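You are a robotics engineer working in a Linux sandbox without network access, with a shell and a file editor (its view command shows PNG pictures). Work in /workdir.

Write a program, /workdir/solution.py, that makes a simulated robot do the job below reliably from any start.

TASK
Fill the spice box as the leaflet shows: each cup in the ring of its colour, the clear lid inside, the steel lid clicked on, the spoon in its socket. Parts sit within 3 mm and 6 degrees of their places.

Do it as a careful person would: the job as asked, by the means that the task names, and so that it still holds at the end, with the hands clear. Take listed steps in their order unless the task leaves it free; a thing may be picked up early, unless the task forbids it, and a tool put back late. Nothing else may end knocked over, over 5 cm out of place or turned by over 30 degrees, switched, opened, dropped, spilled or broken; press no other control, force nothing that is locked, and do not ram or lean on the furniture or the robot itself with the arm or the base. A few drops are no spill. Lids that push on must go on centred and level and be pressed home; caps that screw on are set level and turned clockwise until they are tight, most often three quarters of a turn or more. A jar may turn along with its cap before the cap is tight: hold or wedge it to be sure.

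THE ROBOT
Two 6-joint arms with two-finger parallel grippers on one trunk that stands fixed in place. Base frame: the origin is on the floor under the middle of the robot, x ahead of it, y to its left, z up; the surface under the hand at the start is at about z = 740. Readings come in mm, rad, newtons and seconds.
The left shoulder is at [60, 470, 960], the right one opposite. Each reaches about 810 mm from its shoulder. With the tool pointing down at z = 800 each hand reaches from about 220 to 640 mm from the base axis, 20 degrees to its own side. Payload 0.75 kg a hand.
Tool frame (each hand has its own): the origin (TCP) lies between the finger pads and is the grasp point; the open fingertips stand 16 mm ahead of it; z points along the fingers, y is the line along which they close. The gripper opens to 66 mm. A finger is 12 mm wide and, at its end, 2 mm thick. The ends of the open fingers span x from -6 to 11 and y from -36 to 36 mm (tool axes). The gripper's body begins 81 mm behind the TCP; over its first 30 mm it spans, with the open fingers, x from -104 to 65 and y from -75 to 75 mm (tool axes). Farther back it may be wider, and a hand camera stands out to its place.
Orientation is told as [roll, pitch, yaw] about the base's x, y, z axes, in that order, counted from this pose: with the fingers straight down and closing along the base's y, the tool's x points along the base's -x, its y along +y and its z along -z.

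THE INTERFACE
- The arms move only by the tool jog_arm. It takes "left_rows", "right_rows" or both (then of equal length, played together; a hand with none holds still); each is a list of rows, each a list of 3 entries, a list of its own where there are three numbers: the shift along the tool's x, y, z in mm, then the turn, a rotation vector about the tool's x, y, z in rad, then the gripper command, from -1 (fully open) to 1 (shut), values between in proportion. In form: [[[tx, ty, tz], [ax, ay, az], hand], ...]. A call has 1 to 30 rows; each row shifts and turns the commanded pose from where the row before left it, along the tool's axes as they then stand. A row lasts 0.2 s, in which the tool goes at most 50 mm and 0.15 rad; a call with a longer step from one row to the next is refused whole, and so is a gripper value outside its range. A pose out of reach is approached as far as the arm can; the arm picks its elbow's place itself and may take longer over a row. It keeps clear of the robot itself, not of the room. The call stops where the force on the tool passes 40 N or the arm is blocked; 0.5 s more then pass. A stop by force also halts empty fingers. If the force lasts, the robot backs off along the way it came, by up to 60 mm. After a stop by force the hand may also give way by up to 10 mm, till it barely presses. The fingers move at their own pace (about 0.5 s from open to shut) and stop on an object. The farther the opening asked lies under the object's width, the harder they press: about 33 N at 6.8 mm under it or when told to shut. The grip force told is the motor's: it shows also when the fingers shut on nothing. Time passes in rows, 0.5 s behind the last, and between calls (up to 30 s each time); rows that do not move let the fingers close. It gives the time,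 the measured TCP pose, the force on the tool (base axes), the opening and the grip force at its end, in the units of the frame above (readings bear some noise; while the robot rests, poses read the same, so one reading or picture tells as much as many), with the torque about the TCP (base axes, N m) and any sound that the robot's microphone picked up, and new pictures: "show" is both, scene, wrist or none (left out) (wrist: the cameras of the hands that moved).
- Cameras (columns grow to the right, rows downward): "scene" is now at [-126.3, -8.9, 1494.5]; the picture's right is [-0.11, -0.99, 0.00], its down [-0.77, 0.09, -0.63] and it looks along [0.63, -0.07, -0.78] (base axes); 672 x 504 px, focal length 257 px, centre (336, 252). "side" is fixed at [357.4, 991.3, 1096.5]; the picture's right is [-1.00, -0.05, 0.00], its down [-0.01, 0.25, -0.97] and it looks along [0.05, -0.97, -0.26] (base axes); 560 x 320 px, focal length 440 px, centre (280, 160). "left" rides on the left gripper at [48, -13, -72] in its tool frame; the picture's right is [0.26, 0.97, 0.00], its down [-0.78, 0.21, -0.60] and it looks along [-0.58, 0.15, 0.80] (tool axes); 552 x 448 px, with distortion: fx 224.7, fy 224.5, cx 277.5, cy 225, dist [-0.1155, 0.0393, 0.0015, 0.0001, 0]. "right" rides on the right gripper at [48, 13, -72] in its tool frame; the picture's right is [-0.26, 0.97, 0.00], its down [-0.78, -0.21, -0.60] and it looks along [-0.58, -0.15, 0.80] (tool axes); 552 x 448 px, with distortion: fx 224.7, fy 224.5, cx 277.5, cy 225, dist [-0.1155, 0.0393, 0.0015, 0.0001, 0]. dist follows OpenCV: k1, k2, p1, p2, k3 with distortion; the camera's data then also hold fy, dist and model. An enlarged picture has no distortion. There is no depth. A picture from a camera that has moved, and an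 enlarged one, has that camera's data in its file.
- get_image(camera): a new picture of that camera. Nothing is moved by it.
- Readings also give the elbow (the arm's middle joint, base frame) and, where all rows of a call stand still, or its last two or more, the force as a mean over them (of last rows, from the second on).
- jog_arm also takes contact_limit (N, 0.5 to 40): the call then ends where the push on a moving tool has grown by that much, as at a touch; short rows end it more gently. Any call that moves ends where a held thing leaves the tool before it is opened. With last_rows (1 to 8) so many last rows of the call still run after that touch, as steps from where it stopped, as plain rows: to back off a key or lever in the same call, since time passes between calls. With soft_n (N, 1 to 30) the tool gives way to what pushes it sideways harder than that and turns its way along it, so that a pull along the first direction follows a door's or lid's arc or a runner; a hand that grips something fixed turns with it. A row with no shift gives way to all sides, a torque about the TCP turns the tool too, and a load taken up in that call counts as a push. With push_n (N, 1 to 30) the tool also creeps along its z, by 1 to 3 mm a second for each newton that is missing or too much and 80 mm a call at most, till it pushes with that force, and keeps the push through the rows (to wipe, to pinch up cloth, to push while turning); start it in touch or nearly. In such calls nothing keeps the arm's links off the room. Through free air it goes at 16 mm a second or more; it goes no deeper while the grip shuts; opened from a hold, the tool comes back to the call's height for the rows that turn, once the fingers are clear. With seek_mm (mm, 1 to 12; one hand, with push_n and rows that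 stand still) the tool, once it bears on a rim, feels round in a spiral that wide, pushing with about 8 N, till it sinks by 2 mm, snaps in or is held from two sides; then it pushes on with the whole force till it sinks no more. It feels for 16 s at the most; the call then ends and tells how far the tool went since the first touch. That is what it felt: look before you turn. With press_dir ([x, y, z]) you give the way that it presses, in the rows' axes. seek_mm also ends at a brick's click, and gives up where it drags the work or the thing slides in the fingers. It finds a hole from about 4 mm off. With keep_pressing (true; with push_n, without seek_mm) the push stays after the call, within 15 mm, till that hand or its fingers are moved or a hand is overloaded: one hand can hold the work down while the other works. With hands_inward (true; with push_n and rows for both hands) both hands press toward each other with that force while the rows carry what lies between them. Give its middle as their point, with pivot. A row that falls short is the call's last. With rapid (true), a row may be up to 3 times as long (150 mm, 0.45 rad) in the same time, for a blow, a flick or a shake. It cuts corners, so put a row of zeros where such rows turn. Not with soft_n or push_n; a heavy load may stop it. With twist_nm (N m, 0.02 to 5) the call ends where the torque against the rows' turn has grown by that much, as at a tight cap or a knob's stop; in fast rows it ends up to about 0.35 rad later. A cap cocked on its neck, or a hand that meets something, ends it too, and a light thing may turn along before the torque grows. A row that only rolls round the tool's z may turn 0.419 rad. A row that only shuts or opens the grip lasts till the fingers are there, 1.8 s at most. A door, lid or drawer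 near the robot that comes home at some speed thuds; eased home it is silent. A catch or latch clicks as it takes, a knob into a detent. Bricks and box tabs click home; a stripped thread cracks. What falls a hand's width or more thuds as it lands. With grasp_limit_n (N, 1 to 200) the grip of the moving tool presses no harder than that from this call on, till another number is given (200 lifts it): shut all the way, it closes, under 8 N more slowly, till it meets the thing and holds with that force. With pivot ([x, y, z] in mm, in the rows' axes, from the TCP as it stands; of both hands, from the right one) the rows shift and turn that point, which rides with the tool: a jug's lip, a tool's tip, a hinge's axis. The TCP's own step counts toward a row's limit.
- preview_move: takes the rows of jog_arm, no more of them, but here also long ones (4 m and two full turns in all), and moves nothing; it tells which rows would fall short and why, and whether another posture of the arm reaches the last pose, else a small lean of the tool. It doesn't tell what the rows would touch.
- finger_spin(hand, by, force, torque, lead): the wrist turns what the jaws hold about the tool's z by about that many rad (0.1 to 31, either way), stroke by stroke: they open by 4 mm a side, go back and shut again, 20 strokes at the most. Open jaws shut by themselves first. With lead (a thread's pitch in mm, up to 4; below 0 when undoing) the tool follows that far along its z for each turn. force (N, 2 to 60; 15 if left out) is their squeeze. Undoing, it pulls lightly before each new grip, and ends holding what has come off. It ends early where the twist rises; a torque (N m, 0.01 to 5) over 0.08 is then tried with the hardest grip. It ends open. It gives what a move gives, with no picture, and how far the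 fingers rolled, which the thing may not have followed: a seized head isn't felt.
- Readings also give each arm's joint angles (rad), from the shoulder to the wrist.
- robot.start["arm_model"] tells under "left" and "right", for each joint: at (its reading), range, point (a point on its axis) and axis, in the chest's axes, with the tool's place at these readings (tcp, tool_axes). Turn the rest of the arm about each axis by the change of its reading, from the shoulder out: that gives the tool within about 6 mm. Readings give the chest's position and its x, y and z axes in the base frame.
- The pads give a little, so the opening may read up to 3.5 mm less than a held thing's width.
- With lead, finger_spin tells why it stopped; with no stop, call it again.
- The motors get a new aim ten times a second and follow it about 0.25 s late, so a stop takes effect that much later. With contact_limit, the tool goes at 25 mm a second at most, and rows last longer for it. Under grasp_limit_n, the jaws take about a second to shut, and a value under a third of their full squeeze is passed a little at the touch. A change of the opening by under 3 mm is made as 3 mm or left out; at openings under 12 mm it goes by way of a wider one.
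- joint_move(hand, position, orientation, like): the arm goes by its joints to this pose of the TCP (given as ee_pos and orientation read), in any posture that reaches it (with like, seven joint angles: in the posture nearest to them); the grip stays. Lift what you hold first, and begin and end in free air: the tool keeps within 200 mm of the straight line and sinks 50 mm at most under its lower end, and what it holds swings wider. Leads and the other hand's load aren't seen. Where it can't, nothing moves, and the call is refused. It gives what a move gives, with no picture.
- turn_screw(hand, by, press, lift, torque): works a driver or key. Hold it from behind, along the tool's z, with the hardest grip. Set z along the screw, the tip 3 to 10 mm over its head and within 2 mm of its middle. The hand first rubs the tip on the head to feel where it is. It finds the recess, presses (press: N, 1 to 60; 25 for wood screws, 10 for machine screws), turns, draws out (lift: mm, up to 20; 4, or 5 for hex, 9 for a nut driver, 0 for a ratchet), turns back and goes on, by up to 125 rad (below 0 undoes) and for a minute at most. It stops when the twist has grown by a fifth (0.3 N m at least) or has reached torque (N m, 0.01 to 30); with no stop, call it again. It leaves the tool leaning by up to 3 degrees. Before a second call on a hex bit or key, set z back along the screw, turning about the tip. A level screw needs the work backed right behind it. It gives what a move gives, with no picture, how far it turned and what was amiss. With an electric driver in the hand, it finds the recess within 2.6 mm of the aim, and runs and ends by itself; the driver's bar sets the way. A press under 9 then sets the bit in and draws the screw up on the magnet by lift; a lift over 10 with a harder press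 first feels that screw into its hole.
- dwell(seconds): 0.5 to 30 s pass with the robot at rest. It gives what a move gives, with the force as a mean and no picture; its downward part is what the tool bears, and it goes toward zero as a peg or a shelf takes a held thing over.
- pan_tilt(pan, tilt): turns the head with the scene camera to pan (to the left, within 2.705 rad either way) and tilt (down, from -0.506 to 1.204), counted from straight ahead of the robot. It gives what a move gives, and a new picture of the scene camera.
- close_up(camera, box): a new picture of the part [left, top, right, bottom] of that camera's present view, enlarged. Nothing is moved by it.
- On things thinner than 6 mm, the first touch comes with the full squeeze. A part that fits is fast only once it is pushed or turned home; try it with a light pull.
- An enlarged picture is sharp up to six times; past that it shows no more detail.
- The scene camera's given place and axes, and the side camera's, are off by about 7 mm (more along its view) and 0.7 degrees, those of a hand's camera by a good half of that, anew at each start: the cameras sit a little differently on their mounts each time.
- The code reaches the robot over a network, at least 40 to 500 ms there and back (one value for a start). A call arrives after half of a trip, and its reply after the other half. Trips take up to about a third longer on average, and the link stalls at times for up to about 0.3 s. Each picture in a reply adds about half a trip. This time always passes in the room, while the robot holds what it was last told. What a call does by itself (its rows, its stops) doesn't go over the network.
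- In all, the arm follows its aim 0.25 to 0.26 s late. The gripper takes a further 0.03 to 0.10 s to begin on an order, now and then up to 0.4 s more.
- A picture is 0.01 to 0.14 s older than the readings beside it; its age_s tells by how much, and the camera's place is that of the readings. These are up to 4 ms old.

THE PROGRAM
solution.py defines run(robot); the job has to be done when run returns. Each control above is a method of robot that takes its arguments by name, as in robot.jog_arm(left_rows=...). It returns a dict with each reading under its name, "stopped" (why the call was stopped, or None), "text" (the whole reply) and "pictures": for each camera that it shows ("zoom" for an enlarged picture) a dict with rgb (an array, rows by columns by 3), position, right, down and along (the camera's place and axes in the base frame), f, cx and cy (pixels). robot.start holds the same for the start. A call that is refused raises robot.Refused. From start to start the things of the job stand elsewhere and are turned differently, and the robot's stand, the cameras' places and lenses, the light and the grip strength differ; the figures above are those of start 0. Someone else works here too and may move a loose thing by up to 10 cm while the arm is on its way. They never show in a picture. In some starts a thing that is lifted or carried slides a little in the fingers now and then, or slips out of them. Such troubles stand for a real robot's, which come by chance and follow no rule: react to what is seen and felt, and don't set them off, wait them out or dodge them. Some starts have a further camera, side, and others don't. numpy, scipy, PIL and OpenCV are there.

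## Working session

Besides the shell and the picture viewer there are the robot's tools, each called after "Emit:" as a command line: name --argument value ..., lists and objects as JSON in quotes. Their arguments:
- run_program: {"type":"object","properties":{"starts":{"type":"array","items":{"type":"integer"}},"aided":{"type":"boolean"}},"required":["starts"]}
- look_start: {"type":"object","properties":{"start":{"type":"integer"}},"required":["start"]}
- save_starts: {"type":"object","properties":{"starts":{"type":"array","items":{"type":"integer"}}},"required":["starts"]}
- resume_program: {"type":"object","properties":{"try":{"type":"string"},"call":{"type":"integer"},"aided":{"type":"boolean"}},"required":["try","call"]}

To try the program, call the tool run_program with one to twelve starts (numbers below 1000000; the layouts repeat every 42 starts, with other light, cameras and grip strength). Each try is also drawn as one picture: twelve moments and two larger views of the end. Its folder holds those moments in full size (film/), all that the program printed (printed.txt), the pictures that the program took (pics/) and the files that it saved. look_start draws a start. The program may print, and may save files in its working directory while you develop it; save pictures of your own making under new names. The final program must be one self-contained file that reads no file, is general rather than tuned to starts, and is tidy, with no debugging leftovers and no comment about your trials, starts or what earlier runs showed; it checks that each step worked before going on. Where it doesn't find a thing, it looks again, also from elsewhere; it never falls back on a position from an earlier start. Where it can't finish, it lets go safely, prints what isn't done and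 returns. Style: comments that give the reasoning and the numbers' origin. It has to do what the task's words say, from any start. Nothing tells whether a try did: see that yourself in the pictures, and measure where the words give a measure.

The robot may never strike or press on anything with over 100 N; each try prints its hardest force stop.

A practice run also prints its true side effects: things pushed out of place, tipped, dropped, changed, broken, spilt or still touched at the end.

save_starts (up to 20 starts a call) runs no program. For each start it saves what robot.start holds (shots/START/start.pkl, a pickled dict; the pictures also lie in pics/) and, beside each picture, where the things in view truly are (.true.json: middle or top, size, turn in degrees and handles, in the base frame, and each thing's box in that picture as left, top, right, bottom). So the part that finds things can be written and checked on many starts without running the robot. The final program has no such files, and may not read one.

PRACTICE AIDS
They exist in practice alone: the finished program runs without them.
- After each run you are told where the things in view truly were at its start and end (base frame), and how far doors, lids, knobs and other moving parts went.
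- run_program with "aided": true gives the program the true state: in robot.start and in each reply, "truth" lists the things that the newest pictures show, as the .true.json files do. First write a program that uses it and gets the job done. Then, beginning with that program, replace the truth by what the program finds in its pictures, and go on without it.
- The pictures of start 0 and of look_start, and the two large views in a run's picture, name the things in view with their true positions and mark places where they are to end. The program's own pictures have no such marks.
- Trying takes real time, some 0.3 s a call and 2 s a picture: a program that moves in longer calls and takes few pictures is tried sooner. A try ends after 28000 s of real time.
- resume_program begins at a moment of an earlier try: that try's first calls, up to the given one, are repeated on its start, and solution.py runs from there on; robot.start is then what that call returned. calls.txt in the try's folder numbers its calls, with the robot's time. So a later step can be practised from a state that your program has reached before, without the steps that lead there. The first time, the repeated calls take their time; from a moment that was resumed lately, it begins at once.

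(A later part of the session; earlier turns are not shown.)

```bash
cd /workdir/dev; cat src/10_geom.py src/20_shape.py src/25_things.py
```

```text
import contextlib
import copy
from collections import Counter, namedtuple

import cv2
import numpy as np
from scipy.spatial import ConvexHull
from scipy.spatial.transform import Rotation

# Lengths are in mm and angles in rad. A pose is a 4 x 4 matrix; a small change of a pose is six
# numbers in the pose's own axes, a shift and then a rotation vector.
DEG = np.pi / 180
UP = np.array([0.0, 0.0, 1.0])
RNG = np.random.default_rng(0)
inv, norm = np.linalg.inv, np.linalg.norm


class Trouble(Exception):
    """A step did not work out; the text says what was seen or felt."""


# ---------------------------------------------------------------------------------- geometry

def rot_x(a):
    return np.array([[1, 0, 0], [0, np.cos(a), -np.sin(a)], [0, np.sin(a), np.cos(a)]])


def rot_y(a):
    return np.array([[np.cos(a), 0, np.sin(a)], [0, 1, 0], [-np.sin(a), 0, np.cos(a)]])


def rot_z(a):
    return np.array([[np.cos(a), -np.sin(a), 0], [np.sin(a), np.cos(a), 0], [0, 0, 1]])


def turn(vector):
    return Rotation.from_rotvec(vector).as_matrix()


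def turn_of(R):
    return cv2.Rodrigues(np.ascontiguousarray(R[:3, :3]))[0].ravel()


def pose(p=(0, 0, 0), R=None):
    T = np.eye(4)
    T[:3, 3] = p
    if R is not None:
        T[:3, :3] = R
    return T


def nudged(T, d):
    return T @ pose(d[:3], turn(d[3:]))


def between(A, B):
    """The change that nudges A into B."""
    D = inv(A) @ B
    return np.r_[D[:3, 3], turn_of(D)]


def shifted(T, v):
    return pose(T[:3, 3] + v, T[:3, :3])


def apply(T, points):
    return np.asarray(points, float) @ T[:3, :3].T + T[:3, 3]


def unit(v):
    return v / (norm(v, axis=-1, keepdims=True) + 1e-12)


def heading(a):
    return np.stack([np.cos(a), np.sin(a), np.zeros_like(a)], -1)


def wrap(a):
    return (a + np.pi) % (2 * np.pi) - np.pi


def yaw_of(T):
    return np.arctan2(T[1, 0] - T[0, 1], T[0, 0] + T[1, 1])


def tilt_of(T):
    return np.arccos(np.clip(T[2, 2], -1, 1))


def upright(p, yaw=0.0):
    return pose(p, rot_z(yaw))


# -------------------------------------------------------------------------------- kinematics

# From the arm model in robot.start, which is the same for both arms: waist, shoulder, elbow,
# forearm roll, wrist pitch, hand roll. The upper arm is cranked by 60 mm over its 300 mm.
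SHOULDER = {"left": np.array([60.0, 470.0, 960.0]), "right": np.array([60.0, -470.0, 960.0])}
UPPER_ARM, FOREARM, HAND, CRANK = np.hypot(300, 60), 300.0, 199.7, np.arctan2(60, 300)
FLANGE = np.array([[0, 0, 1.0], [0, 1, 0], [-1, 0, 0]])
DOWN = np.diag([-1.0, 1.0, -1.0])
STRETCH = 594.0      # farthest use of the 606 mm from shoulder to wrist; the elbow needs some bend
# N m for each radian that a joint lies off its command, from the force readings while pressing.
STIFFNESS = np.array([43, 265, 227, 78, 37, 10.4])
DRIFT = 0.0005       # change of a joint's offset over a move of 300 mm


def forward(side, q):
    a, b = q[1] + CRANK, q[1] + q[2] - np.pi / 2
    wrist = rot_z(q[0]) @ [UPPER_ARM * np.sin(a) + FOREARM * np.cos(b), 0,
                           UPPER_ARM * np.cos(a) - FOREARM * np.sin(b)]
    R = rot_z(q[0]) @ rot_y(b) @ rot_x(q[3]) @ rot_y(q[4]) @ rot_x(q[5]) @ FLANGE
    return pose(SHOULDER[side] + wrist + HAND * R[:, 2], R)


def wrist_of(side, T):
    return T[:3, 3] - HAND * T[:3, 2] - SHOULDER[side]


def joints(side, T):
    """Joint angles with the elbow up; a pose out of reach gives the stretched arm."""
    w = wrist_of(side, T)
    r, d = np.hypot(w[0], w[1]), min(norm(w), UPPER_ARM + FOREARM - 0.01)
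    waist = np.arctan2(w[1], w[0])
    a = np.arctan2(r, w[2]) - np.arccos((UPPER_ARM ** 2 + d * d - FOREARM ** 2) / (2 * UPPER_ARM * d))
    b = np.arctan2(UPPER_ARM * np.cos(a) - w[2], r - UPPER_ARM * np.sin(a))
    M = (rot_z(waist) @ rot_y(b)).T @ T[:3, :3] @ FLANGE.T
    return np.array([waist, a - CRANK, b + np.pi / 2 - a + CRANK, np.arctan2(M[1, 0], -M[2, 0]),
                     np.arccos(np.clip(M[0, 0], -1, 1)), np.arctan2(M[0, 1], M[0, 2])])


def tool_axes(yaw, lean=0.0):
    """Fingers down, turned by yaw; a positive lean swings their tips away from the camera."""
    return rot_z(yaw) @ rot_y(-lean) @ DOWN


def read_pose(reply, side):
    R = Rotation.from_euler("xyz", reply[side + "_orientation"]).as_matrix() @ DOWN
    return pose(reply[side + "_ee_pos"], R)


# ------------------------------------------------------------------------------------ shapes

class Shape:
    """What a thing shows to a camera, in its own axes (z up, origin under its middle).

    rims (x, y, z, r) and lines (from, to) are edges. walls (x, y, r, z0, z1) are tubes, which give
    an outline and hide what is behind them. Plates (x, y, z, r) and blocks (corner points) only hide, and
    domes (centre, r, x0), the parts of balls past x0, only give an outline. tints (points, colour) are
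    patches of known colour. `faint` is for a thing that can be seen through.
    """

    def __init__(self, rims=(), lines=(), walls=(), plates=(), blocks=(), domes=(), tints=(), faint=False):
        self.domes, self.faint = list(domes), faint
        self.rims, self.lines, self.walls, self.plates = list(rims), list(lines), list(walls), list(plates)
        self.blocks = [ConvexHull(b).equations for b in blocks]
        self.spots = np.array([p for points, _ in tints for p in points], float)
        self.colours = np.array([colour for points, colour in tints for _ in points])

    def edges(self, eye, step):
        """Points about `step` apart on the edges as seen from `eye`, and the edges' directions."""
        points, along, lines = [], [], list(self.lines)
        for x, y, z, r in self.rims:
            a = np.linspace(0, 2 * np.pi, int(np.clip(2 * np.pi * r / step, 12, 240)), endpoint=False)
            points.append([x, y, z] + r * heading(a))
            along.append(heading(a + np.pi / 2))
        for x, y, r, z0, z1 in self.walls:
            away = np.hypot(eye[0] - x, eye[1] - y)
            for hand in (-1, 1) if away > 1.15 * r else ():
                foot = [x, y, 0] + r * heading(np.arctan2(eye[1] - y, eye[0] - x) + hand * np.arccos(r / away))
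                lines.append((foot + z0 * UP, foot + z1 * UP))
        for centre, r, x0 in self.domes:
            axes = np.linalg.svd([eye - centre])[2][[1, 2, 0]]
            a = np.arange(0, 2 * np.pi, step / r)
            ring = centre + r * heading(a) @ axes + (eye - centre) * (r / norm(eye - centre)) ** 2
            points.append(ring[ring[:, 0] > x0])
            along.append((heading(a + np.pi / 2) @ axes)[ring[:, 0] > x0])
        for a, b in np.array(lines, float):
            n = int(np.clip(norm(b - a) / step, 2, 80))
            points.append(a + (np.arange(n)[:, None] + 0.5) / n * (b - a))
            along.append(np.tile(unit(b - a), (n, 1)))
        return np.vstack(points), np.vstack(along)

    def hides(self, points, eye):
        """Which points are out of the eye's sight behind this shape."""
        ray, hidden = unit(eye - points), np.zeros(len(points), bool)
        for x, y, r, z0, z1 in self.walls:
            # The tube is taken 0.2 mm slimmer so that it does not hide its own outline.
            rel, a = points[:, :2] - [x, y], (ray[:, :2] ** 2).sum(1) + 1e-12
            b = (rel * ray[:, :2]).sum(1) / a
            root = b * b - ((rel ** 2).sum(1) - (r - 0.2) ** 2) / a
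            for hand in (-1, 1):
                s = hand * np.sqrt(np.abs(root)) - b
                z = points[:, 2] + s * ray[:, 2]
                hidden |= (root > 0) & (s > 1) & (z > z0) & (z < z1)
        for x, y, z, r in self.plates:
            s = (z - points[:, 2]) / (ray[:, 2] + 1e-12)
            hidden |= (s > 0.3) & (norm(points[:, :2] + s[:, None] * ray[:, :2] - [x, y], axis=1) < r)
        for faces in self.blocks:
            closing = ray @ faces[:, :3].T + 1e-12
            s = -(points @ faces[:, :3].T + faces[:, 3]) / closing
            enter = np.where(closing < 0, s, 0.5).max(1, initial=0.5)
            leave = np.where(closing > 0, s, np.inf).min(1)
            hidden |= enter < np.minimum(leave, norm(eye - points, axis=1))
        return hidden


def brick(xs, ys, zs):
    return [(x, y, z) for x in xs for y in ys for z in zs]


def loop(corners):
    return list(zip(corners, corners[1:] + corners[:1]))


def around(centre, r, n=6):
    return np.asarray(centre, float) + r * heading(np.arange(n) * 2 * np.pi / n)


# The sizes below were measured by fitting these very shapes to enlarged pictures from several sides.
# A colour is the logarithm of red, green and blue over those of the table top in the same picture
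# of the head camera, which takes out brightness and colour cast.
TABLE = 740.0          # height of the table top, as given
BOARD_TOP = 9.0        # the two boards on which the parts are laid out
BOARD_HALF = np.array([165.0, 155.0])

# The box: its x axis points at the blue key, and the spoon's socket stands off its -y side.
BOX_OUT, BOX_IN, BOX_TOP, BOX_FLOOR = 87.0, 84.9, 56.0, 4.4
SOCKET_Y, SOCKET_TOP = -106.4, 40.6
BOX = Shape(
    rims=[(0, 0, BOX_TOP, BOX_OUT), (0, 0, BOX_TOP, BOX_IN), (0, 0, BOX_FLOOR, BOX_IN), (0, 0, 0, BOX_OUT),
          (0, SOCKET_Y, SOCKET_TOP, 6.45), (0, SOCKET_Y, SOCKET_TOP, 4.3), (0, SOCKET_Y, 5.8, 6.45)],
    lines=loop([(78, -5, BOX_FLOOR), (78, -5, 39.8), (78, 0, 48.5), (78, 5, 39.8), (78, 5, BOX_FLOOR)]),
    walls=[(0, 0, BOX_OUT, 0, BOX_TOP), (0, SOCKET_Y, 6.45, 5.8, SOCKET_TOP)],
    plates=[(0, 0, BOX_FLOOR - 0.1, BOX_OUT)],
    tints=[([(78, 0, z) for z in (28, 33, 38)], (-1.89, -1.56, -0.94))])

# The holder: its x axis points at the notch. The rings are listed in the leaflet's order of filling.
HOLDER_TOP, RING_PITCH = 20.0, 56.0
RINGS = {"salt": np.zeros(3)}
RINGS.update((name, RING_PITCH * heading(a * DEG)) for name, a in (
    ("fennel", 30), ("mustard", -30), ("chilli", 90), ("turmeric", -90), ("rock salt", -150), ("cumin", 150)))
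RING_COLOURS = {"salt": (0.17, 0.20, 0.27), "fennel": (-0.36, -0.19, -0.53), "mustard": (-1.08, -1.07, -0.98),
                "chilli": (-0.22, -0.84, -0.81), "turmeric": (0.05, -0.13, -0.66),
                "rock salt": (0.07, -0.12, -0.01), "cumin": (-0.59, -0.75, -0.81)}
HOLDER = Shape(
    lines=loop([(82.3, 6.5, HOLDER_TOP), (75, 6.5, HOLDER_TOP), (75, -6.5, HOLDER_TOP), (82.3, -6.5, HOLDER_TOP)])[:3],
    rims=[(0, 0, HOLDER_TOP, 82.7)] + [(x, y, HOLDER_TOP, r) for x, y, _ in RINGS.values() for r in (21.6, 26)],
    plates=[(0, 0, HOLDER_TOP - 0.1, 83)],
    tints=[(around(RINGS[name] + HOLDER_TOP * UP, 23.8), colour) for name, colour in RING_COLOURS.items()])

# A cup: rim, surface of the spice, and both edges of the chamfer round its foot.
CUP_RADIUS, CUP_FOOT, CUP_TOP, SPICE_TOP = 21.0, 17.5, 43.0, 34.3
SPICE_COLOURS = {"salt": (0.03, 0.06, 0.12), "fennel": (-0.55, -0.36, -0.84), "mustard": (-1.03, -1.08, -1.01),
                 "chilli": (-0.07, -0.99, -1.06), "turmeric": (0.02, -0.25, -1.34),
                 "rock salt": (-0.01, -0.28, -0.18), "cumin": (-0.63, -0.85, -1.0)}


def cup_shape(colour):
    return Shape(rims=[(0, 0, CUP_TOP, 20.3), (0, 0, SPICE_TOP, 19.5), (0, 0, 3.8, CUP_RADIUS), (0, 0, 0, CUP_FOOT)],
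                 walls=[(0, 0, CUP_RADIUS, 3.8, CUP_TOP - 1)],
                 plates=[(0, 0, SPICE_TOP - 0.1, CUP_RADIUS), (0, 0, 3.8, CUP_RADIUS - 0.5)],
                 tints=[(around(SPICE_TOP * UP, r), colour) for r in (6, 13)])


# Of the clear lid only the knob hides anything. The steel lid is a drum on a wider skirt.
CLEAR_LID = Shape(rims=[(0, 0, 1.6, 83), (0, 0, 6.5, 10), (0, 0, 18.7, 10), (0, 0, 21, 8)],
                  walls=[(0, 0, 10, 6.5, 18.7)], plates=[(0, 0, 18.7, 10)],
                  tints=[(around(21 * UP, 4), (0.24, 0.26, 0.31))], faint=True)
STEEL_LID = Shape(
    rims=[(0, 0, 3, 91), (0, 0, 11.2, 91), (0, 0, 11.2, 81), (0, 0, 26.5, 81),
          (0, 0, 33, 12.8), (0, 0, 47.1, 12.8), (0, 0, 49, 10.9)],
    walls=[(0, 0, 91, 3, 11.2), (0, 0, 81, 11.2, 26.5), (0, 0, 12.8, 33, 47.1)],
    plates=[(0, 0, 11.1, 91), (0, 0, 26.5, 81), (0, 0, 47.1, 12.8)],
    tints=[(around(49 * UP, 6), (-1.28, -1.29, -1.25))])

# The spoon stands on the tip of its handle, with the hollow of its bowl toward -x, in a wooden block.
BOWL = [(-2.7, 12 * np.cos(a), 71 + 12 * np.sin(a)) for a in np.arange(20) * np.pi / 10]
SPOON = Shape(lines=loop(BOWL), rims=[(0, 0, 1.5, 2.6)], walls=[(0, 0, 3, 2, 58)],
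              domes=[(np.array([-13.3, 0, 71]), 16, -2.7)],
              blocks=[[(x, y * s, 71 + (z - 71) * s) for x, s in ((-2.3, 0.9), (0.8, 0.55), (2.2, 0)) for _, y, z in BOWL]])
BLOCK = Shape(lines=loop([(-15, -15, 22), (15, -15, 22), (15, 15, 22), (-15, 15, 22)])
              + loop([(-15, -15, 0), (15, -15, 0), (15, 15, 0), (-15, 15, 0)])
              + [((x, y, 0), (x, y, 22)) for x in (-15, 15) for y in (-15, 15)],
              rims=[(0, 0, 22, 4)], blocks=[brick((-14.8, 14.8), (-14.8, 14.8), (0, 21.9))],
              tints=[(brick((-10, 10), (-10, 10), (22,)), (-0.49, -0.75, -0.9))])
BOARD = Shape(lines=loop([(x * BOARD_HALF[0], y * BOARD_HALF[1], BOARD_TOP)
                          for x, y in ((-1, -1), (1, -1), (1, 1), (-1, 1))]),
              tints=[(brick((-152, -50, 50, 152), (-142, -50, 50, 142), (BOARD_TOP,)), (-0.92, -0.68, -0.46))])


def finger_section(opening, z, hand, margin=0.0):
    """Corners of a finger's cross-section at tool height z: it widens from a 9 x 2 mm tip at z = 16."""
    d = 17 - z
    front, back = 7.4 + 0.205 * d + margin, -1.7 - 0.351 * d - margin
    inner, outer = opening / 2 - 0.15 + 0.095 * d - margin, opening / 2 + 1.64 + 0.428 * d + margin
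    return [(x, hand * y, z + margin) for x, y in ((front, inner), (front, outer), (back, outer), (back, inner))]


def fingers(opening):
    """The fingers' outline as a hand's camera sees it, and what they and their knuckles hide."""
    lines, blocks = [], []
    for hand in (-1, 1):
        tip, root = finger_section(opening, 16.1, hand), finger_section(opening, -14, hand)
        lines += [(tip[1], root[1]), (tip[0], tip[3]), (tip[3], root[3])]
        blocks.append(finger_section(opening, 16.1, hand, 1.0) + finger_section(opening, -45, hand, 1.0))
        blocks.append(brick((-26, 32), (hand * (opening / 2 + 3), hand * (opening / 2 + 32)), (-82, -36)))
    return Shape(lines=lines), Shape(blocks=blocks)
```

```bash
cd /workdir/dev; cat src/30_fit.py src/40_world.py
```

```text
# ---------------------------------------------------------------- fitting a shape to a picture

# A fitted pose in the camera's axes; the information and the pull (information times offset) that the
# picture alone gives about it; and the share of the shape's edge points that lie on edges of the picture.
Sighting = namedtuple("Sighting", "pose info pull share")


class View:
    """A picture with its lens. Camera axes: x right, y down, z along the view."""

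    def __init__(self, picture, arm=None):
        self.arm = arm      # the arm that carries the camera; None for the head
        u, _, vt = np.linalg.svd(np.array([picture["right"], picture["down"], picture["along"]]).T)
        self.told = pose(picture["position"], u @ vt)
        self.focal = np.array([picture["f"], picture.get("fy", picture["f"])])
        self.centre = np.array([picture["cx"], picture["cy"]]) - 0.5
        self.lens = picture.get("dist")
        self.rgb = picture["rgb"].astype(np.float32) / 255
        self.size = np.array(self.rgb.shape[1::-1])
        # The square root evens out the grain and lets edges in the shade count as much as lit ones.
        self.image = cv2.GaussianBlur(np.sqrt(self.rgb + 0.01), (0, 0), 0.7)
        self.field, self.grain = edge_field(self.image)

    def softened(self):
        """The picture with most of its grain blurred away, so that faint edges stand out."""
        soft = copy.copy(self)
        soft.image, soft.grain = cv2.GaussianBlur(self.image, (0, 0), 1.1), 0.35 * self.grain
        return soft

    def pixels(self, X):
        """Where points, given in the camera's axes, lie in the picture."""
        x, y = (np.clip(X[..., k] / np.maximum(X[..., 2], 1), -3, 3) for k in (0, 1))
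        if self.lens is not None:
            k1, k2, p1, p2, k3 = self.lens
            r = x * x + y * y
            g = 1 + r * (k1 + r * (k2 + r * k3))
            x, y = x * g + 2 * p1 * x * y + p2 * (r + 2 * x * x), y * g + p1 * (r + 2 * y * y) + 2 * p2 * x * y
        return np.stack([x, y], -1) * self.focal + self.centre

    def inside(self, uv, margin=3):
        return ((uv > margin) & (uv < self.size - 1 - margin)).all(-1)

    def linearised(self, C, points, along):
        """For a thing at C: its edge points' pixels, their normals, and pixels per change of C."""
        X = apply(C, points)
        uv = self.pixels(X)
        tangent = unit(self.pixels(X + 0.05 * along @ C[:3, :3].T) - uv)
        normal = tangent[:, ::-1] * [1, -1]
        slope = np.stack([((self.pixels(X + 0.01 * C[:3, k]) - uv) * normal).sum(1) for k in range(3)], 1) / 0.01
        return uv, normal, np.c_[slope, np.cross(points, slope)]

    def peaks(self, uv, normal, reach):
        """The four strongest edges across each point: their offsets in pixels and weights (0 to 1)."""
        t = np.arange(-reach - 1, reach + 1.01, 0.5)
        across = uv[:, None] + t[:, None] * normal[:, None]
        tangent = normal[:, None, ::-1] * [1, -1]
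        profile = np.mean([sample(self.image, across + k * tangent) for k in (-1.5, 0, 1.5)], 0)
        g = norm(profile[:, 2:] - profile[:, :-2], axis=2)
        a, b, c = g[:, :-2], g[:, 1:-1], g[:, 2:]
        where = t[2:-2] + 0.25 * (a - c) / np.minimum(a - 2 * b + c, -1e-9)
        strength = np.where((b >= a) & (b > c), b, 0)
        best = np.argsort(-strength, 1)[:, :4]
        strength = np.take_along_axis(strength, best, 1)
        return np.take_along_axis(where, best, 1), strength ** 2 / (strength ** 2 + self.grain ** 2)


def sample(image, uv):
    return cv2.remap(image, uv.astype(np.float32), None, cv2.INTER_LINEAR, borderMode=cv2.BORDER_REPLICATE)


def edge_field(image):
    """Edge directions as double-angle vectors, so that polarity drops out and speckle averages away.

    Their length saturates at edges well above the grain, which is returned too.
    """
    gx, gy = (cv2.Sobel(image, cv2.CV_32F, k, 1 - k, scale=1 / 8) for k in (1, 0))
    xx, xy, yy = (gx * gx).sum(2), (gx * gy).sum(2), (gy * gy).sum(2)
    grain = max(0.009, 2.0 * float(np.sqrt(np.median(xx + yy))))
    return np.dstack([xx - yy, 2 * xy]) / (xx + yy + 4 * grain ** 2)[..., None], grain


def doubled(normal):
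    return np.stack([normal[:, 0] ** 2 - normal[:, 1] ** 2, 2 * normal[:, 0] * normal[:, 1]], 1)


def draws(cov, n):
    w, v = np.linalg.eigh(cov)
    return RNG.normal(size=(n, 6)) @ (v * np.sqrt(np.maximum(w, 0))).T


def search(view, C, prior, points, along):
    """Bring a rough pose within a few pixels: try many, on less and less blurred edges."""
    keep = RNG.permutation(len(points))[:160]
    points, along = points[keep], along[keep]
    _, normal, J = view.linearised(C, points, along)
    stiff, soft = J.T @ J / len(J), inv(prior)
    spread = np.sqrt(np.trace(stiff @ prior))
    if spread < 2.5:
        return C
    tried = draws(prior * 1.7, 2500)
    for blur in [b for b in (9, 9, 5, 5, 2.5, 2.5, 1.3) if b < max(0.6 * spread, 2.6)]:
        moved = points @ turn(tried[:, 3:]).transpose(0, 2, 1) + tried[:, None, :3]
        uv = view.pixels(apply(C, moved))
        match = (sample(cv2.GaussianBlur(view.field, (0, 0), blur), uv) * doubled(normal)).sum(2)
        score = (match * view.inside(uv)).mean(1)
        score = score / max(score.max(), 1e-9) - 0.008 * ((tried @ soft) * tried).sum(1)
        best = tried[np.argsort(-score)[:50]]
        tried = np.r_[best, np.repeat(best, 20, 0) + draws(inv(3 * soft + 8 * stiff / blur ** 2), 1000)]
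    return nudged(C, best[0])


def tell_yaw(J):
    """Which edge points show how a thing is turned, given their pixels per change of its pose."""
    return np.abs(J[:, 5]) > 10 * norm(J[:, :3], axis=1)


def search_yaw(view, C, expected, prior, points, along):
    """Try every yaw on the few edges that show it, as those of the socket and the key of the box."""
    telling = tell_yaw(view.linearised(C, points, along)[2])
    doubt = np.sqrt(prior[5, 5])
    if telling.sum() < 8 or doubt < 0.02:
        return C
    field, best = cv2.GaussianBlur(view.field, (0, 0), 1), (-np.inf, C)
    for yaw in np.arange(-3 * doubt, 3 * doubt, 0.008):
        T = C @ upright((0, 0, 0), between(C, expected)[5] + yaw)
        uv, normal, _ = view.linearised(T, points[telling], along[telling])
        score = ((sample(field, uv[None])[0] * doubled(normal)).sum(1) * view.inside(uv)).mean()
        best = max(best, (score - 0.008 * (yaw / doubt) ** 2, T), key=lambda option: option[0])
    return best[1]


def refine(view, expected, prior, C, points, along, reach):
    """Lock the edges on. Rims lie close beside each other, so this starts from many poses."""
    uv, normal, J = view.linearised(C, points, along)
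    where, weight = view.peaks(uv, normal, reach)
    # An edge is on the shape within 0.7 px, or 0.35 mm from close by, where the shapes' faults show.
    close = max(0.7, 0.35 * np.median(view.focal[0] / apply(C, points)[:, 2]))
    # Neighbouring points share their errors, so a picture counts as 40 points at the most.
    worth = min(1, 40 / len(J)) / (0.43 * close) ** 2
    soft, back = inv(prior), between(C, expected)
    d = np.r_[np.zeros((1, 6)), draws(inv(soft + 30 * J.T @ J / len(J) / reach ** 2), 80)]
    for width in np.r_[np.linspace(max(0.35 * reach, close), close, 5), close, close, close]:
        like = weight * np.exp(-0.5 * ((d @ J.T)[..., None] - where) ** 2 / width ** 2)
        pick = like.argmax(2)
        like, aim = like.max(2), where[np.arange(len(J)), pick]
        info = worth * (like[:, None] * J.T) @ J
        pull = worth * (like * aim) @ J
        d = np.linalg.solve(info + soft, (pull + soft @ back)[..., None])[..., 0]
    best = np.argmax(worth * close ** 2 * like.sum(1) - 0.5 * (((d - back) @ soft) * (d - back)).sum(1))
    share, telling = like[best].mean(), tell_yaw(J)
    if telling.sum() >= 8:
        share = 0.7 * share + 0.3 * like[best, telling].mean()
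    return Sighting(nudged(C, d[best]), info[best], pull[best] - info[best] @ d[best], share)


def fit(view, expected, prior, visible):
    """Find a thing that is expected at a pose in the camera's axes, with covariance `prior`.

    visible(C) gives its edge points in sight. Returns a Sighting, or None if too little is in sight.
    """
    C = expected
    for reach in (None, 6, 3):
        points, along = visible(C)
        if len(points) < 20:
            return None
        if reach is None:
            C = search(view, C, prior, points, along)
        else:
            seen = refine(view, expected, prior, C, points, along, reach)
            C = search_yaw(view, seen.pose, expected, prior, points, along) if reach == 6 else None
    return seen



# ------------------------------------------------------------- what is believed about the scene

# What no calibration explains (lens, rounding, the picture's age) is new in every picture.
SHAKE = [0.15, 0.15, 0.3, 0.0007, 0.0007, 0.0007]
HEAD_SHAKE = [1.5, 1.5, 1.5, 0.0007, 0.0007, 0.0007]      # the head looks from seven times as far


class Belief:
    """One Kalman filter over named blocks, each a pose or a vector of six numbers."""

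    def __init__(self):
        self.value, self.rows, self.cov = {}, {}, np.zeros((0, 0))

    def put(self, name, value, spread):
        """Start a block afresh; spread is its covariance or its six standard deviations."""
        if name not in self.rows:
            self.rows[name] = np.arange(6) + len(self.cov)
            self.cov = np.pad(self.cov, (0, 6))
        self.value[name] = value
        self.cov[self.rows[name]] = self.cov[:, self.rows[name]] = 0
        self.loosen(name, spread)

    def loosen(self, name, spread):
        self.cov[np.ix_(self.rows[name], self.rows[name])] += spread if np.ndim(spread) == 2 else np.diag(spread) ** 2

    def changed(self, change, names):
        value = dict(self.value)
        for name in names:
            d = change[self.rows[name]]
            value[name] = nudged(value[name], d) if value[name].ndim == 2 else value[name] + d
        return value

    def slope(self, model, names, change):
        """The pose that `model` gives after a change of the state, and its derivative by the state."""
        value = self.changed(change, names)
        T, H = model(value), np.zeros((6, len(self.cov)))
        for name in names:
            for row in self.rows[name]:
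                step = change.copy()
                step[row] += 1e-4
                H[:, row] = between(T, model({**value, name: self.changed(step, [name])[name]})) / 1e-4
        return T, H

    def predict(self, model, names):
        T, H = self.slope(model, names, np.zeros(len(self.cov)))
        return T, H @ self.cov @ H.T

    def update(self, model, names, seen, info, pull):
        """Take in a sighting. It is linearised twice because the first errors are several degrees."""
        change = np.zeros(len(self.cov))
        for _ in range(2):
            T, H = self.slope(model, names, change)
            gain = self.cov @ H.T @ inv(np.eye(6) + info @ H @ self.cov @ H.T)
            change = gain @ (pull - info @ (between(seen, T) - H @ change))
        self.value = self.changed(change, self.rows)
        self.cov = self.cov - gain @ info @ H @ self.cov
        self.cov = (self.cov + self.cov.T) / 2


class Thing:
    """A thing of the job. Its pose is kept relative to its parent: a hand, another thing or nothing.

    solids (x, y, r, height) are what a hand has to keep clear of. `sure` is the share of its edge
    points that has to lie on edges of a picture for it to count as seen there. It stands level on a
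    board if its middle is `base` or more inside the board's edge. `turns` says that its yaw matters.
    """

    def __init__(self, name, shape, solids, sure, base, turns=False):
        self.name, self.shape, self.solids, self.sure, self.base = name, shape, solids, sure, base
        self.turns, self.parent, self.known = turns, None, False
        self.radius, self.height = (solids[0][2], max(s[3] for s in solids)) if solids else (0, 0)
        self.middle = self.height / 2 * UP

    def spread(self, across, height, tilt, yaw, T=np.eye(4), pivot=(0, 0, 0)):
        """A covariance for its pose T if it tips about `pivot`; a round thing's yaw is left out."""
        cov = np.diag([across, across, height, tilt, tilt, max(yaw * self.turns, 1e-3)]) ** 2
        cov[:3, :3] = T[:3, :3].T @ cov[:3, :3] @ T[:3, :3]
        lever = np.eye(6)
        lever[:3, 3:] = np.cross(pivot, np.eye(3)).T
        return lever @ cov @ lever.T

    def play(self, share=1.0):
        """How far it can shift where it is seated. The spoon can lean by 5 degrees, in block or socket."""
        if self.shape is SPOON:
            return self.spread(0.4, 0.3, 0.05 * share, 0.03 * share, pivot=13 * UP)
        return self.spread(0.7 * share, 0.5, 0.005 * share, 0.02 * share)


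class World:
    """The things, the errors of arms and cameras, and the looking that keeps them up to date.

    The readings come from the motors, and the true hand lies up to 6 degrees from them. Six joint
    offsets an arm and the camera's place on the hand explain that to within a millimetre, so they
    are estimated along with the things from every picture.
    """

    def __init__(self, robot):
        self.robot, self.belief, self.arms = robot, Belief(), {}
        self.belief.put("scene", pose(), [7, 7, 10, 0.7 * DEG, 0.7 * DEG, 0.7 * DEG])
        self.belief.put("shake", pose(), SHAKE)
        self.box = Thing("box", BOX, [(0, 0, BOX_OUT, BOX_TOP), (0, SOCKET_Y, 7, SOCKET_TOP)], 0.45, 25, True)
        self.holder = Thing("holder", HOLDER, [(0, 0, 83, HOLDER_TOP)], 0.45, 80, True)
        self.cups = [Thing(name, cup_shape(SPICE_COLOURS[name]), [(0, 0, CUP_RADIUS, CUP_TOP)], 0.42, 12)
                     for name in RINGS]
        self.clear_lid = Thing("clear lid", CLEAR_LID, [(0, 0, 83, 3), (0, 0, 10, 21)], 0.45, 25)
        self.steel_lid = Thing("steel lid", STEEL_LID, [(0, 0, 91, 11), (0, 0, 81, 29), (0, 0, 13, 49)], 0.45, 25)
        self.spoon = Thing("spoon", SPOON, [(0, 0, 12, 83)], 0.45, 0, True)
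        self.block = Thing("spoon block", BLOCK, [(0, 0, 20, 22)], 0.5, 0, True)
        self.boards = [Thing(side + " board", BOARD, [], 0.55, 0, True) for side in ("right", "left")]
        self.things = [*self.boards, self.box, self.holder, self.steel_lid, self.clear_lid, self.block,
                       *self.cups, self.spoon]
        self.table_edge, self.heard = None, ""

    # Poses, as functions of the filter's values.

    def chain(self, thing):
        """A thing and all that it rides on."""
        return [] if thing is None else [thing] + self.chain(thing.parent)

    def at(self, thing, value=None):
        value = value or self.belief.value
        if isinstance(thing, Arm):
            return forward(thing.name, thing.q + value[thing.name])
        return value[thing.name] if thing.parent is None else self.at(thing.parent, value) @ value[thing.name]

    def camera(self, view, value=None):
        value = value or self.belief.value
        if view.arm is None:
            return view.told @ value["scene"] @ value["shake"]
        return self.at(view.arm, value) @ value[view.arm.mount] @ value["shake"]

    def settle(self, thing, T, spread, parent=None):
        """From now on the thing is at T relative to `parent`."""
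        thing.parent, thing.known = parent, True
        self.belief.put(thing.name, T, spread)

    def lose(self, thing):
        """The thing is not where it was believed to be; that place is kept as a hint."""
        self.settle(thing, self.at(thing), np.ones(6))
        thing.known = False

    def others(self, *but):
        return [t for t in self.things if t not in but and all(link.known for link in self.chain(t))]

    def riders(self, thing):
        """The shapes of what rides on a thing, with their poses in its axes."""
        return [(t.shape, inv(self.at(thing)) @ self.at(t)) for t in self.things if thing in self.chain(t)[1:]]

    def inside_boards(self, points):
        """How far points lie inside the edge of a board, seen from above; negative beside the boards."""
        depths = [(BOARD_HALF - np.abs(apply(inv(self.at(b)), points)[..., :2])).min(-1)
                  for b in self.boards if b.known]
        return np.max(depths, 0) if depths else -np.inf

    def back_edge(self):
        """The x at which the boards end. Some 60 mm behind it stands the leaflet."""
        return max([self.at(b)[0, 3] + BOARD_HALF[0] for b in self.boards if b.known], default=700)

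    def rest(self, thing, p):
        """What a thing with its middle over p rests on: its height, and the doubt in that and in the tilt."""
        if thing in self.boards:
            return TABLE, 0.5, 0.002
        for other in self.others(thing, self.spoon, *self.boards):
            overlap = thing.radius + other.radius - norm(p[:2] - self.at(other)[:2, 3])
            if thing is not self.box and other.parent is None and overlap > 9:
                return self.at(other)[2, 3] + 0.45 * other.height, 0.3 * other.height, 0.2
        depth = self.inside_boards(p)
        if depth > thing.base or depth < -thing.radius - 3:
            return TABLE + BOARD_TOP * (depth > 0), 0.5, 0.002
        # Across a board's edge a cup leans by 20 degrees, a wide part by 5.
        return TABLE + BOARD_TOP * (0.9 if depth > 20 else 0.5), 5, 0.2 if thing.radius < 30 else 0.07

    # Pictures.

    def picture(self, arm=None, box=None):
        """A picture from a hand or from the head, enlarged if a box is given."""
        name = arm.name if arm else "scene"
        if box is None:
            view = View(self.robot.get_image(camera=name)["pictures"][name], arm)
        else:
            view = View(self.robot.close_up(camera=name, box=[int(v) for v in box])["pictures"]["zoom"], arm)
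        if arm:
            arm.q = joints(arm.name, view.told @ inv(arm.told_mount))
        self.belief.put("shake", pose(), SHAKE if arm else HEAD_SHAKE)
        return view

    def enlarged(self, wide, p, times):
        """A new picture of the part of a camera's whole view that lies round the point p."""
        half = wide.size / times / 2
        middle = np.clip(wide.pixels(apply(inv(self.camera(wide)), p)), half, wide.size - half)
        return self.picture(wide.arm, np.r_[middle - half, middle + half])

    def in_sight(self, view, thing, T, points, camera):
        """Which points of a thing at T no other thing and no finger hides from the camera."""
        points, eye, free = apply(T, points), camera[:3, 3], np.ones(len(points), bool)
        screens = [(t.shape, self.at(t)) for t in self.others() if thing not in self.chain(t)]
        screens += [(shape, T @ place) for shape, place in self.riders(thing)]
        if view.arm:
            screens.append((fingers(view.arm.opening)[1], camera @ inv(self.belief.value[view.arm.mount])))
        elif isinstance(thing.parent, Arm):
            screens.append((fingers(thing.parent.opening)[1], self.at(thing.parent)))
        for shape, place in screens:
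            free &= ~shape.hides(apply(inv(place), points), apply(inv(place), eye))
        return free

    def visible(self, view, thing, C, camera):
        """Edge points, some 4 px apart, of a thing at C in the camera's axes that the picture can show."""
        eye = inv(C)[:3, 3]
        points, along = thing.shape.edges(eye, 4 * norm(eye) / view.focal[0])
        X = apply(C, points)
        keep = view.inside(view.pixels(X)) & (X[:, 2] > 20) & ~thing.shape.hides(points, eye)
        keep &= self.in_sight(view, thing, camera @ C, points, camera)
        return points[keep], along[keep]

    def model(self, view, thing):
        names = ["shake"] + ([view.arm.name, view.arm.mount] if view.arm else ["scene"])
        names += [link.name for link in self.chain(thing) if link.name not in names]
        return lambda value: inv(self.camera(view, value)) @ self.at(thing, value), names

    def match(self, view, thing, place, expected, prior):
        """Fit a thing to a picture. Unless a hand holds it, what hides it is judged with it at `place`."""
        held = isinstance(thing.parent, Arm)
        return fit(view.softened() if thing.shape.faint else view, expected, prior,
                   lambda C: self.visible(view, thing, C, place @ inv(expected if held else C)))

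    def observe(self, view, thing, slack=None, news_only=False):
        """Look for a thing in a picture and learn from it: True, False, or None if it is out of sight.

        With a slack, the thing may have shifted that much; this is believed if it fits clearly better.
        `news_only` is for a view that was had before, whose errors must not be counted twice.
        """
        expected, prior = self.belief.predict(*self.model(view, thing))
        seen = self.match(view, thing, self.at(thing), expected, prior)
        if seen is None:
            return None
        moved = slack is not None and self.match(view, thing, self.at(thing), expected, prior + slack)
        if moved and moved.share > max(seen.share + 0.07, thing.sure):
            self.belief.loosen(thing.name, slack)
            self.take_in(view, thing, moved)
            return True
        if seen.share > thing.sure and not news_only:
            self.take_in(view, thing, seen)
        return bool(seen.share > thing.sure)

    def take_in(self, view, thing, seen):
        """Learn from a fit, allowing for edges that lie a quarter pixel or 0.1 mm off the shape's."""
        eye, size = inv(seen.pose)[:3, 3], thing.radius or BOARD_HALF[0]
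        fault = np.hypot(0.1, 0.25 * norm(eye) / view.focal[0])
        floor = np.diag([1, 1, 1, size ** -2, size ** -2, size ** -2]) * fault ** 2
        floor[:3, :3] += np.outer(eye, eye) * (fault / size) ** 2      # distance is judged by size
        keep = inv(np.eye(6) + seen.info @ floor)
        self.belief.update(*self.model(view, thing), seen.pose, keep @ seen.info, keep @ seen.pull)

    def find_fingers(self, arm):
        """The fingers' outline tells where the camera truly sits on the hand."""
        view = self.picture(arm)
        outline = fingers(arm.opening)[0].edges(None, 1.2)

        def model(value):
            return inv(value[arm.mount] @ value["shake"])

        names = [arm.mount, "shake"]
        seen = fit(view, *self.belief.predict(model, names), lambda C: outline)
        if seen.share > 0.6:
            self.belief.update(model, names, seen.pose, seen.info, seen.pull)
        return seen.share > 0.6
```

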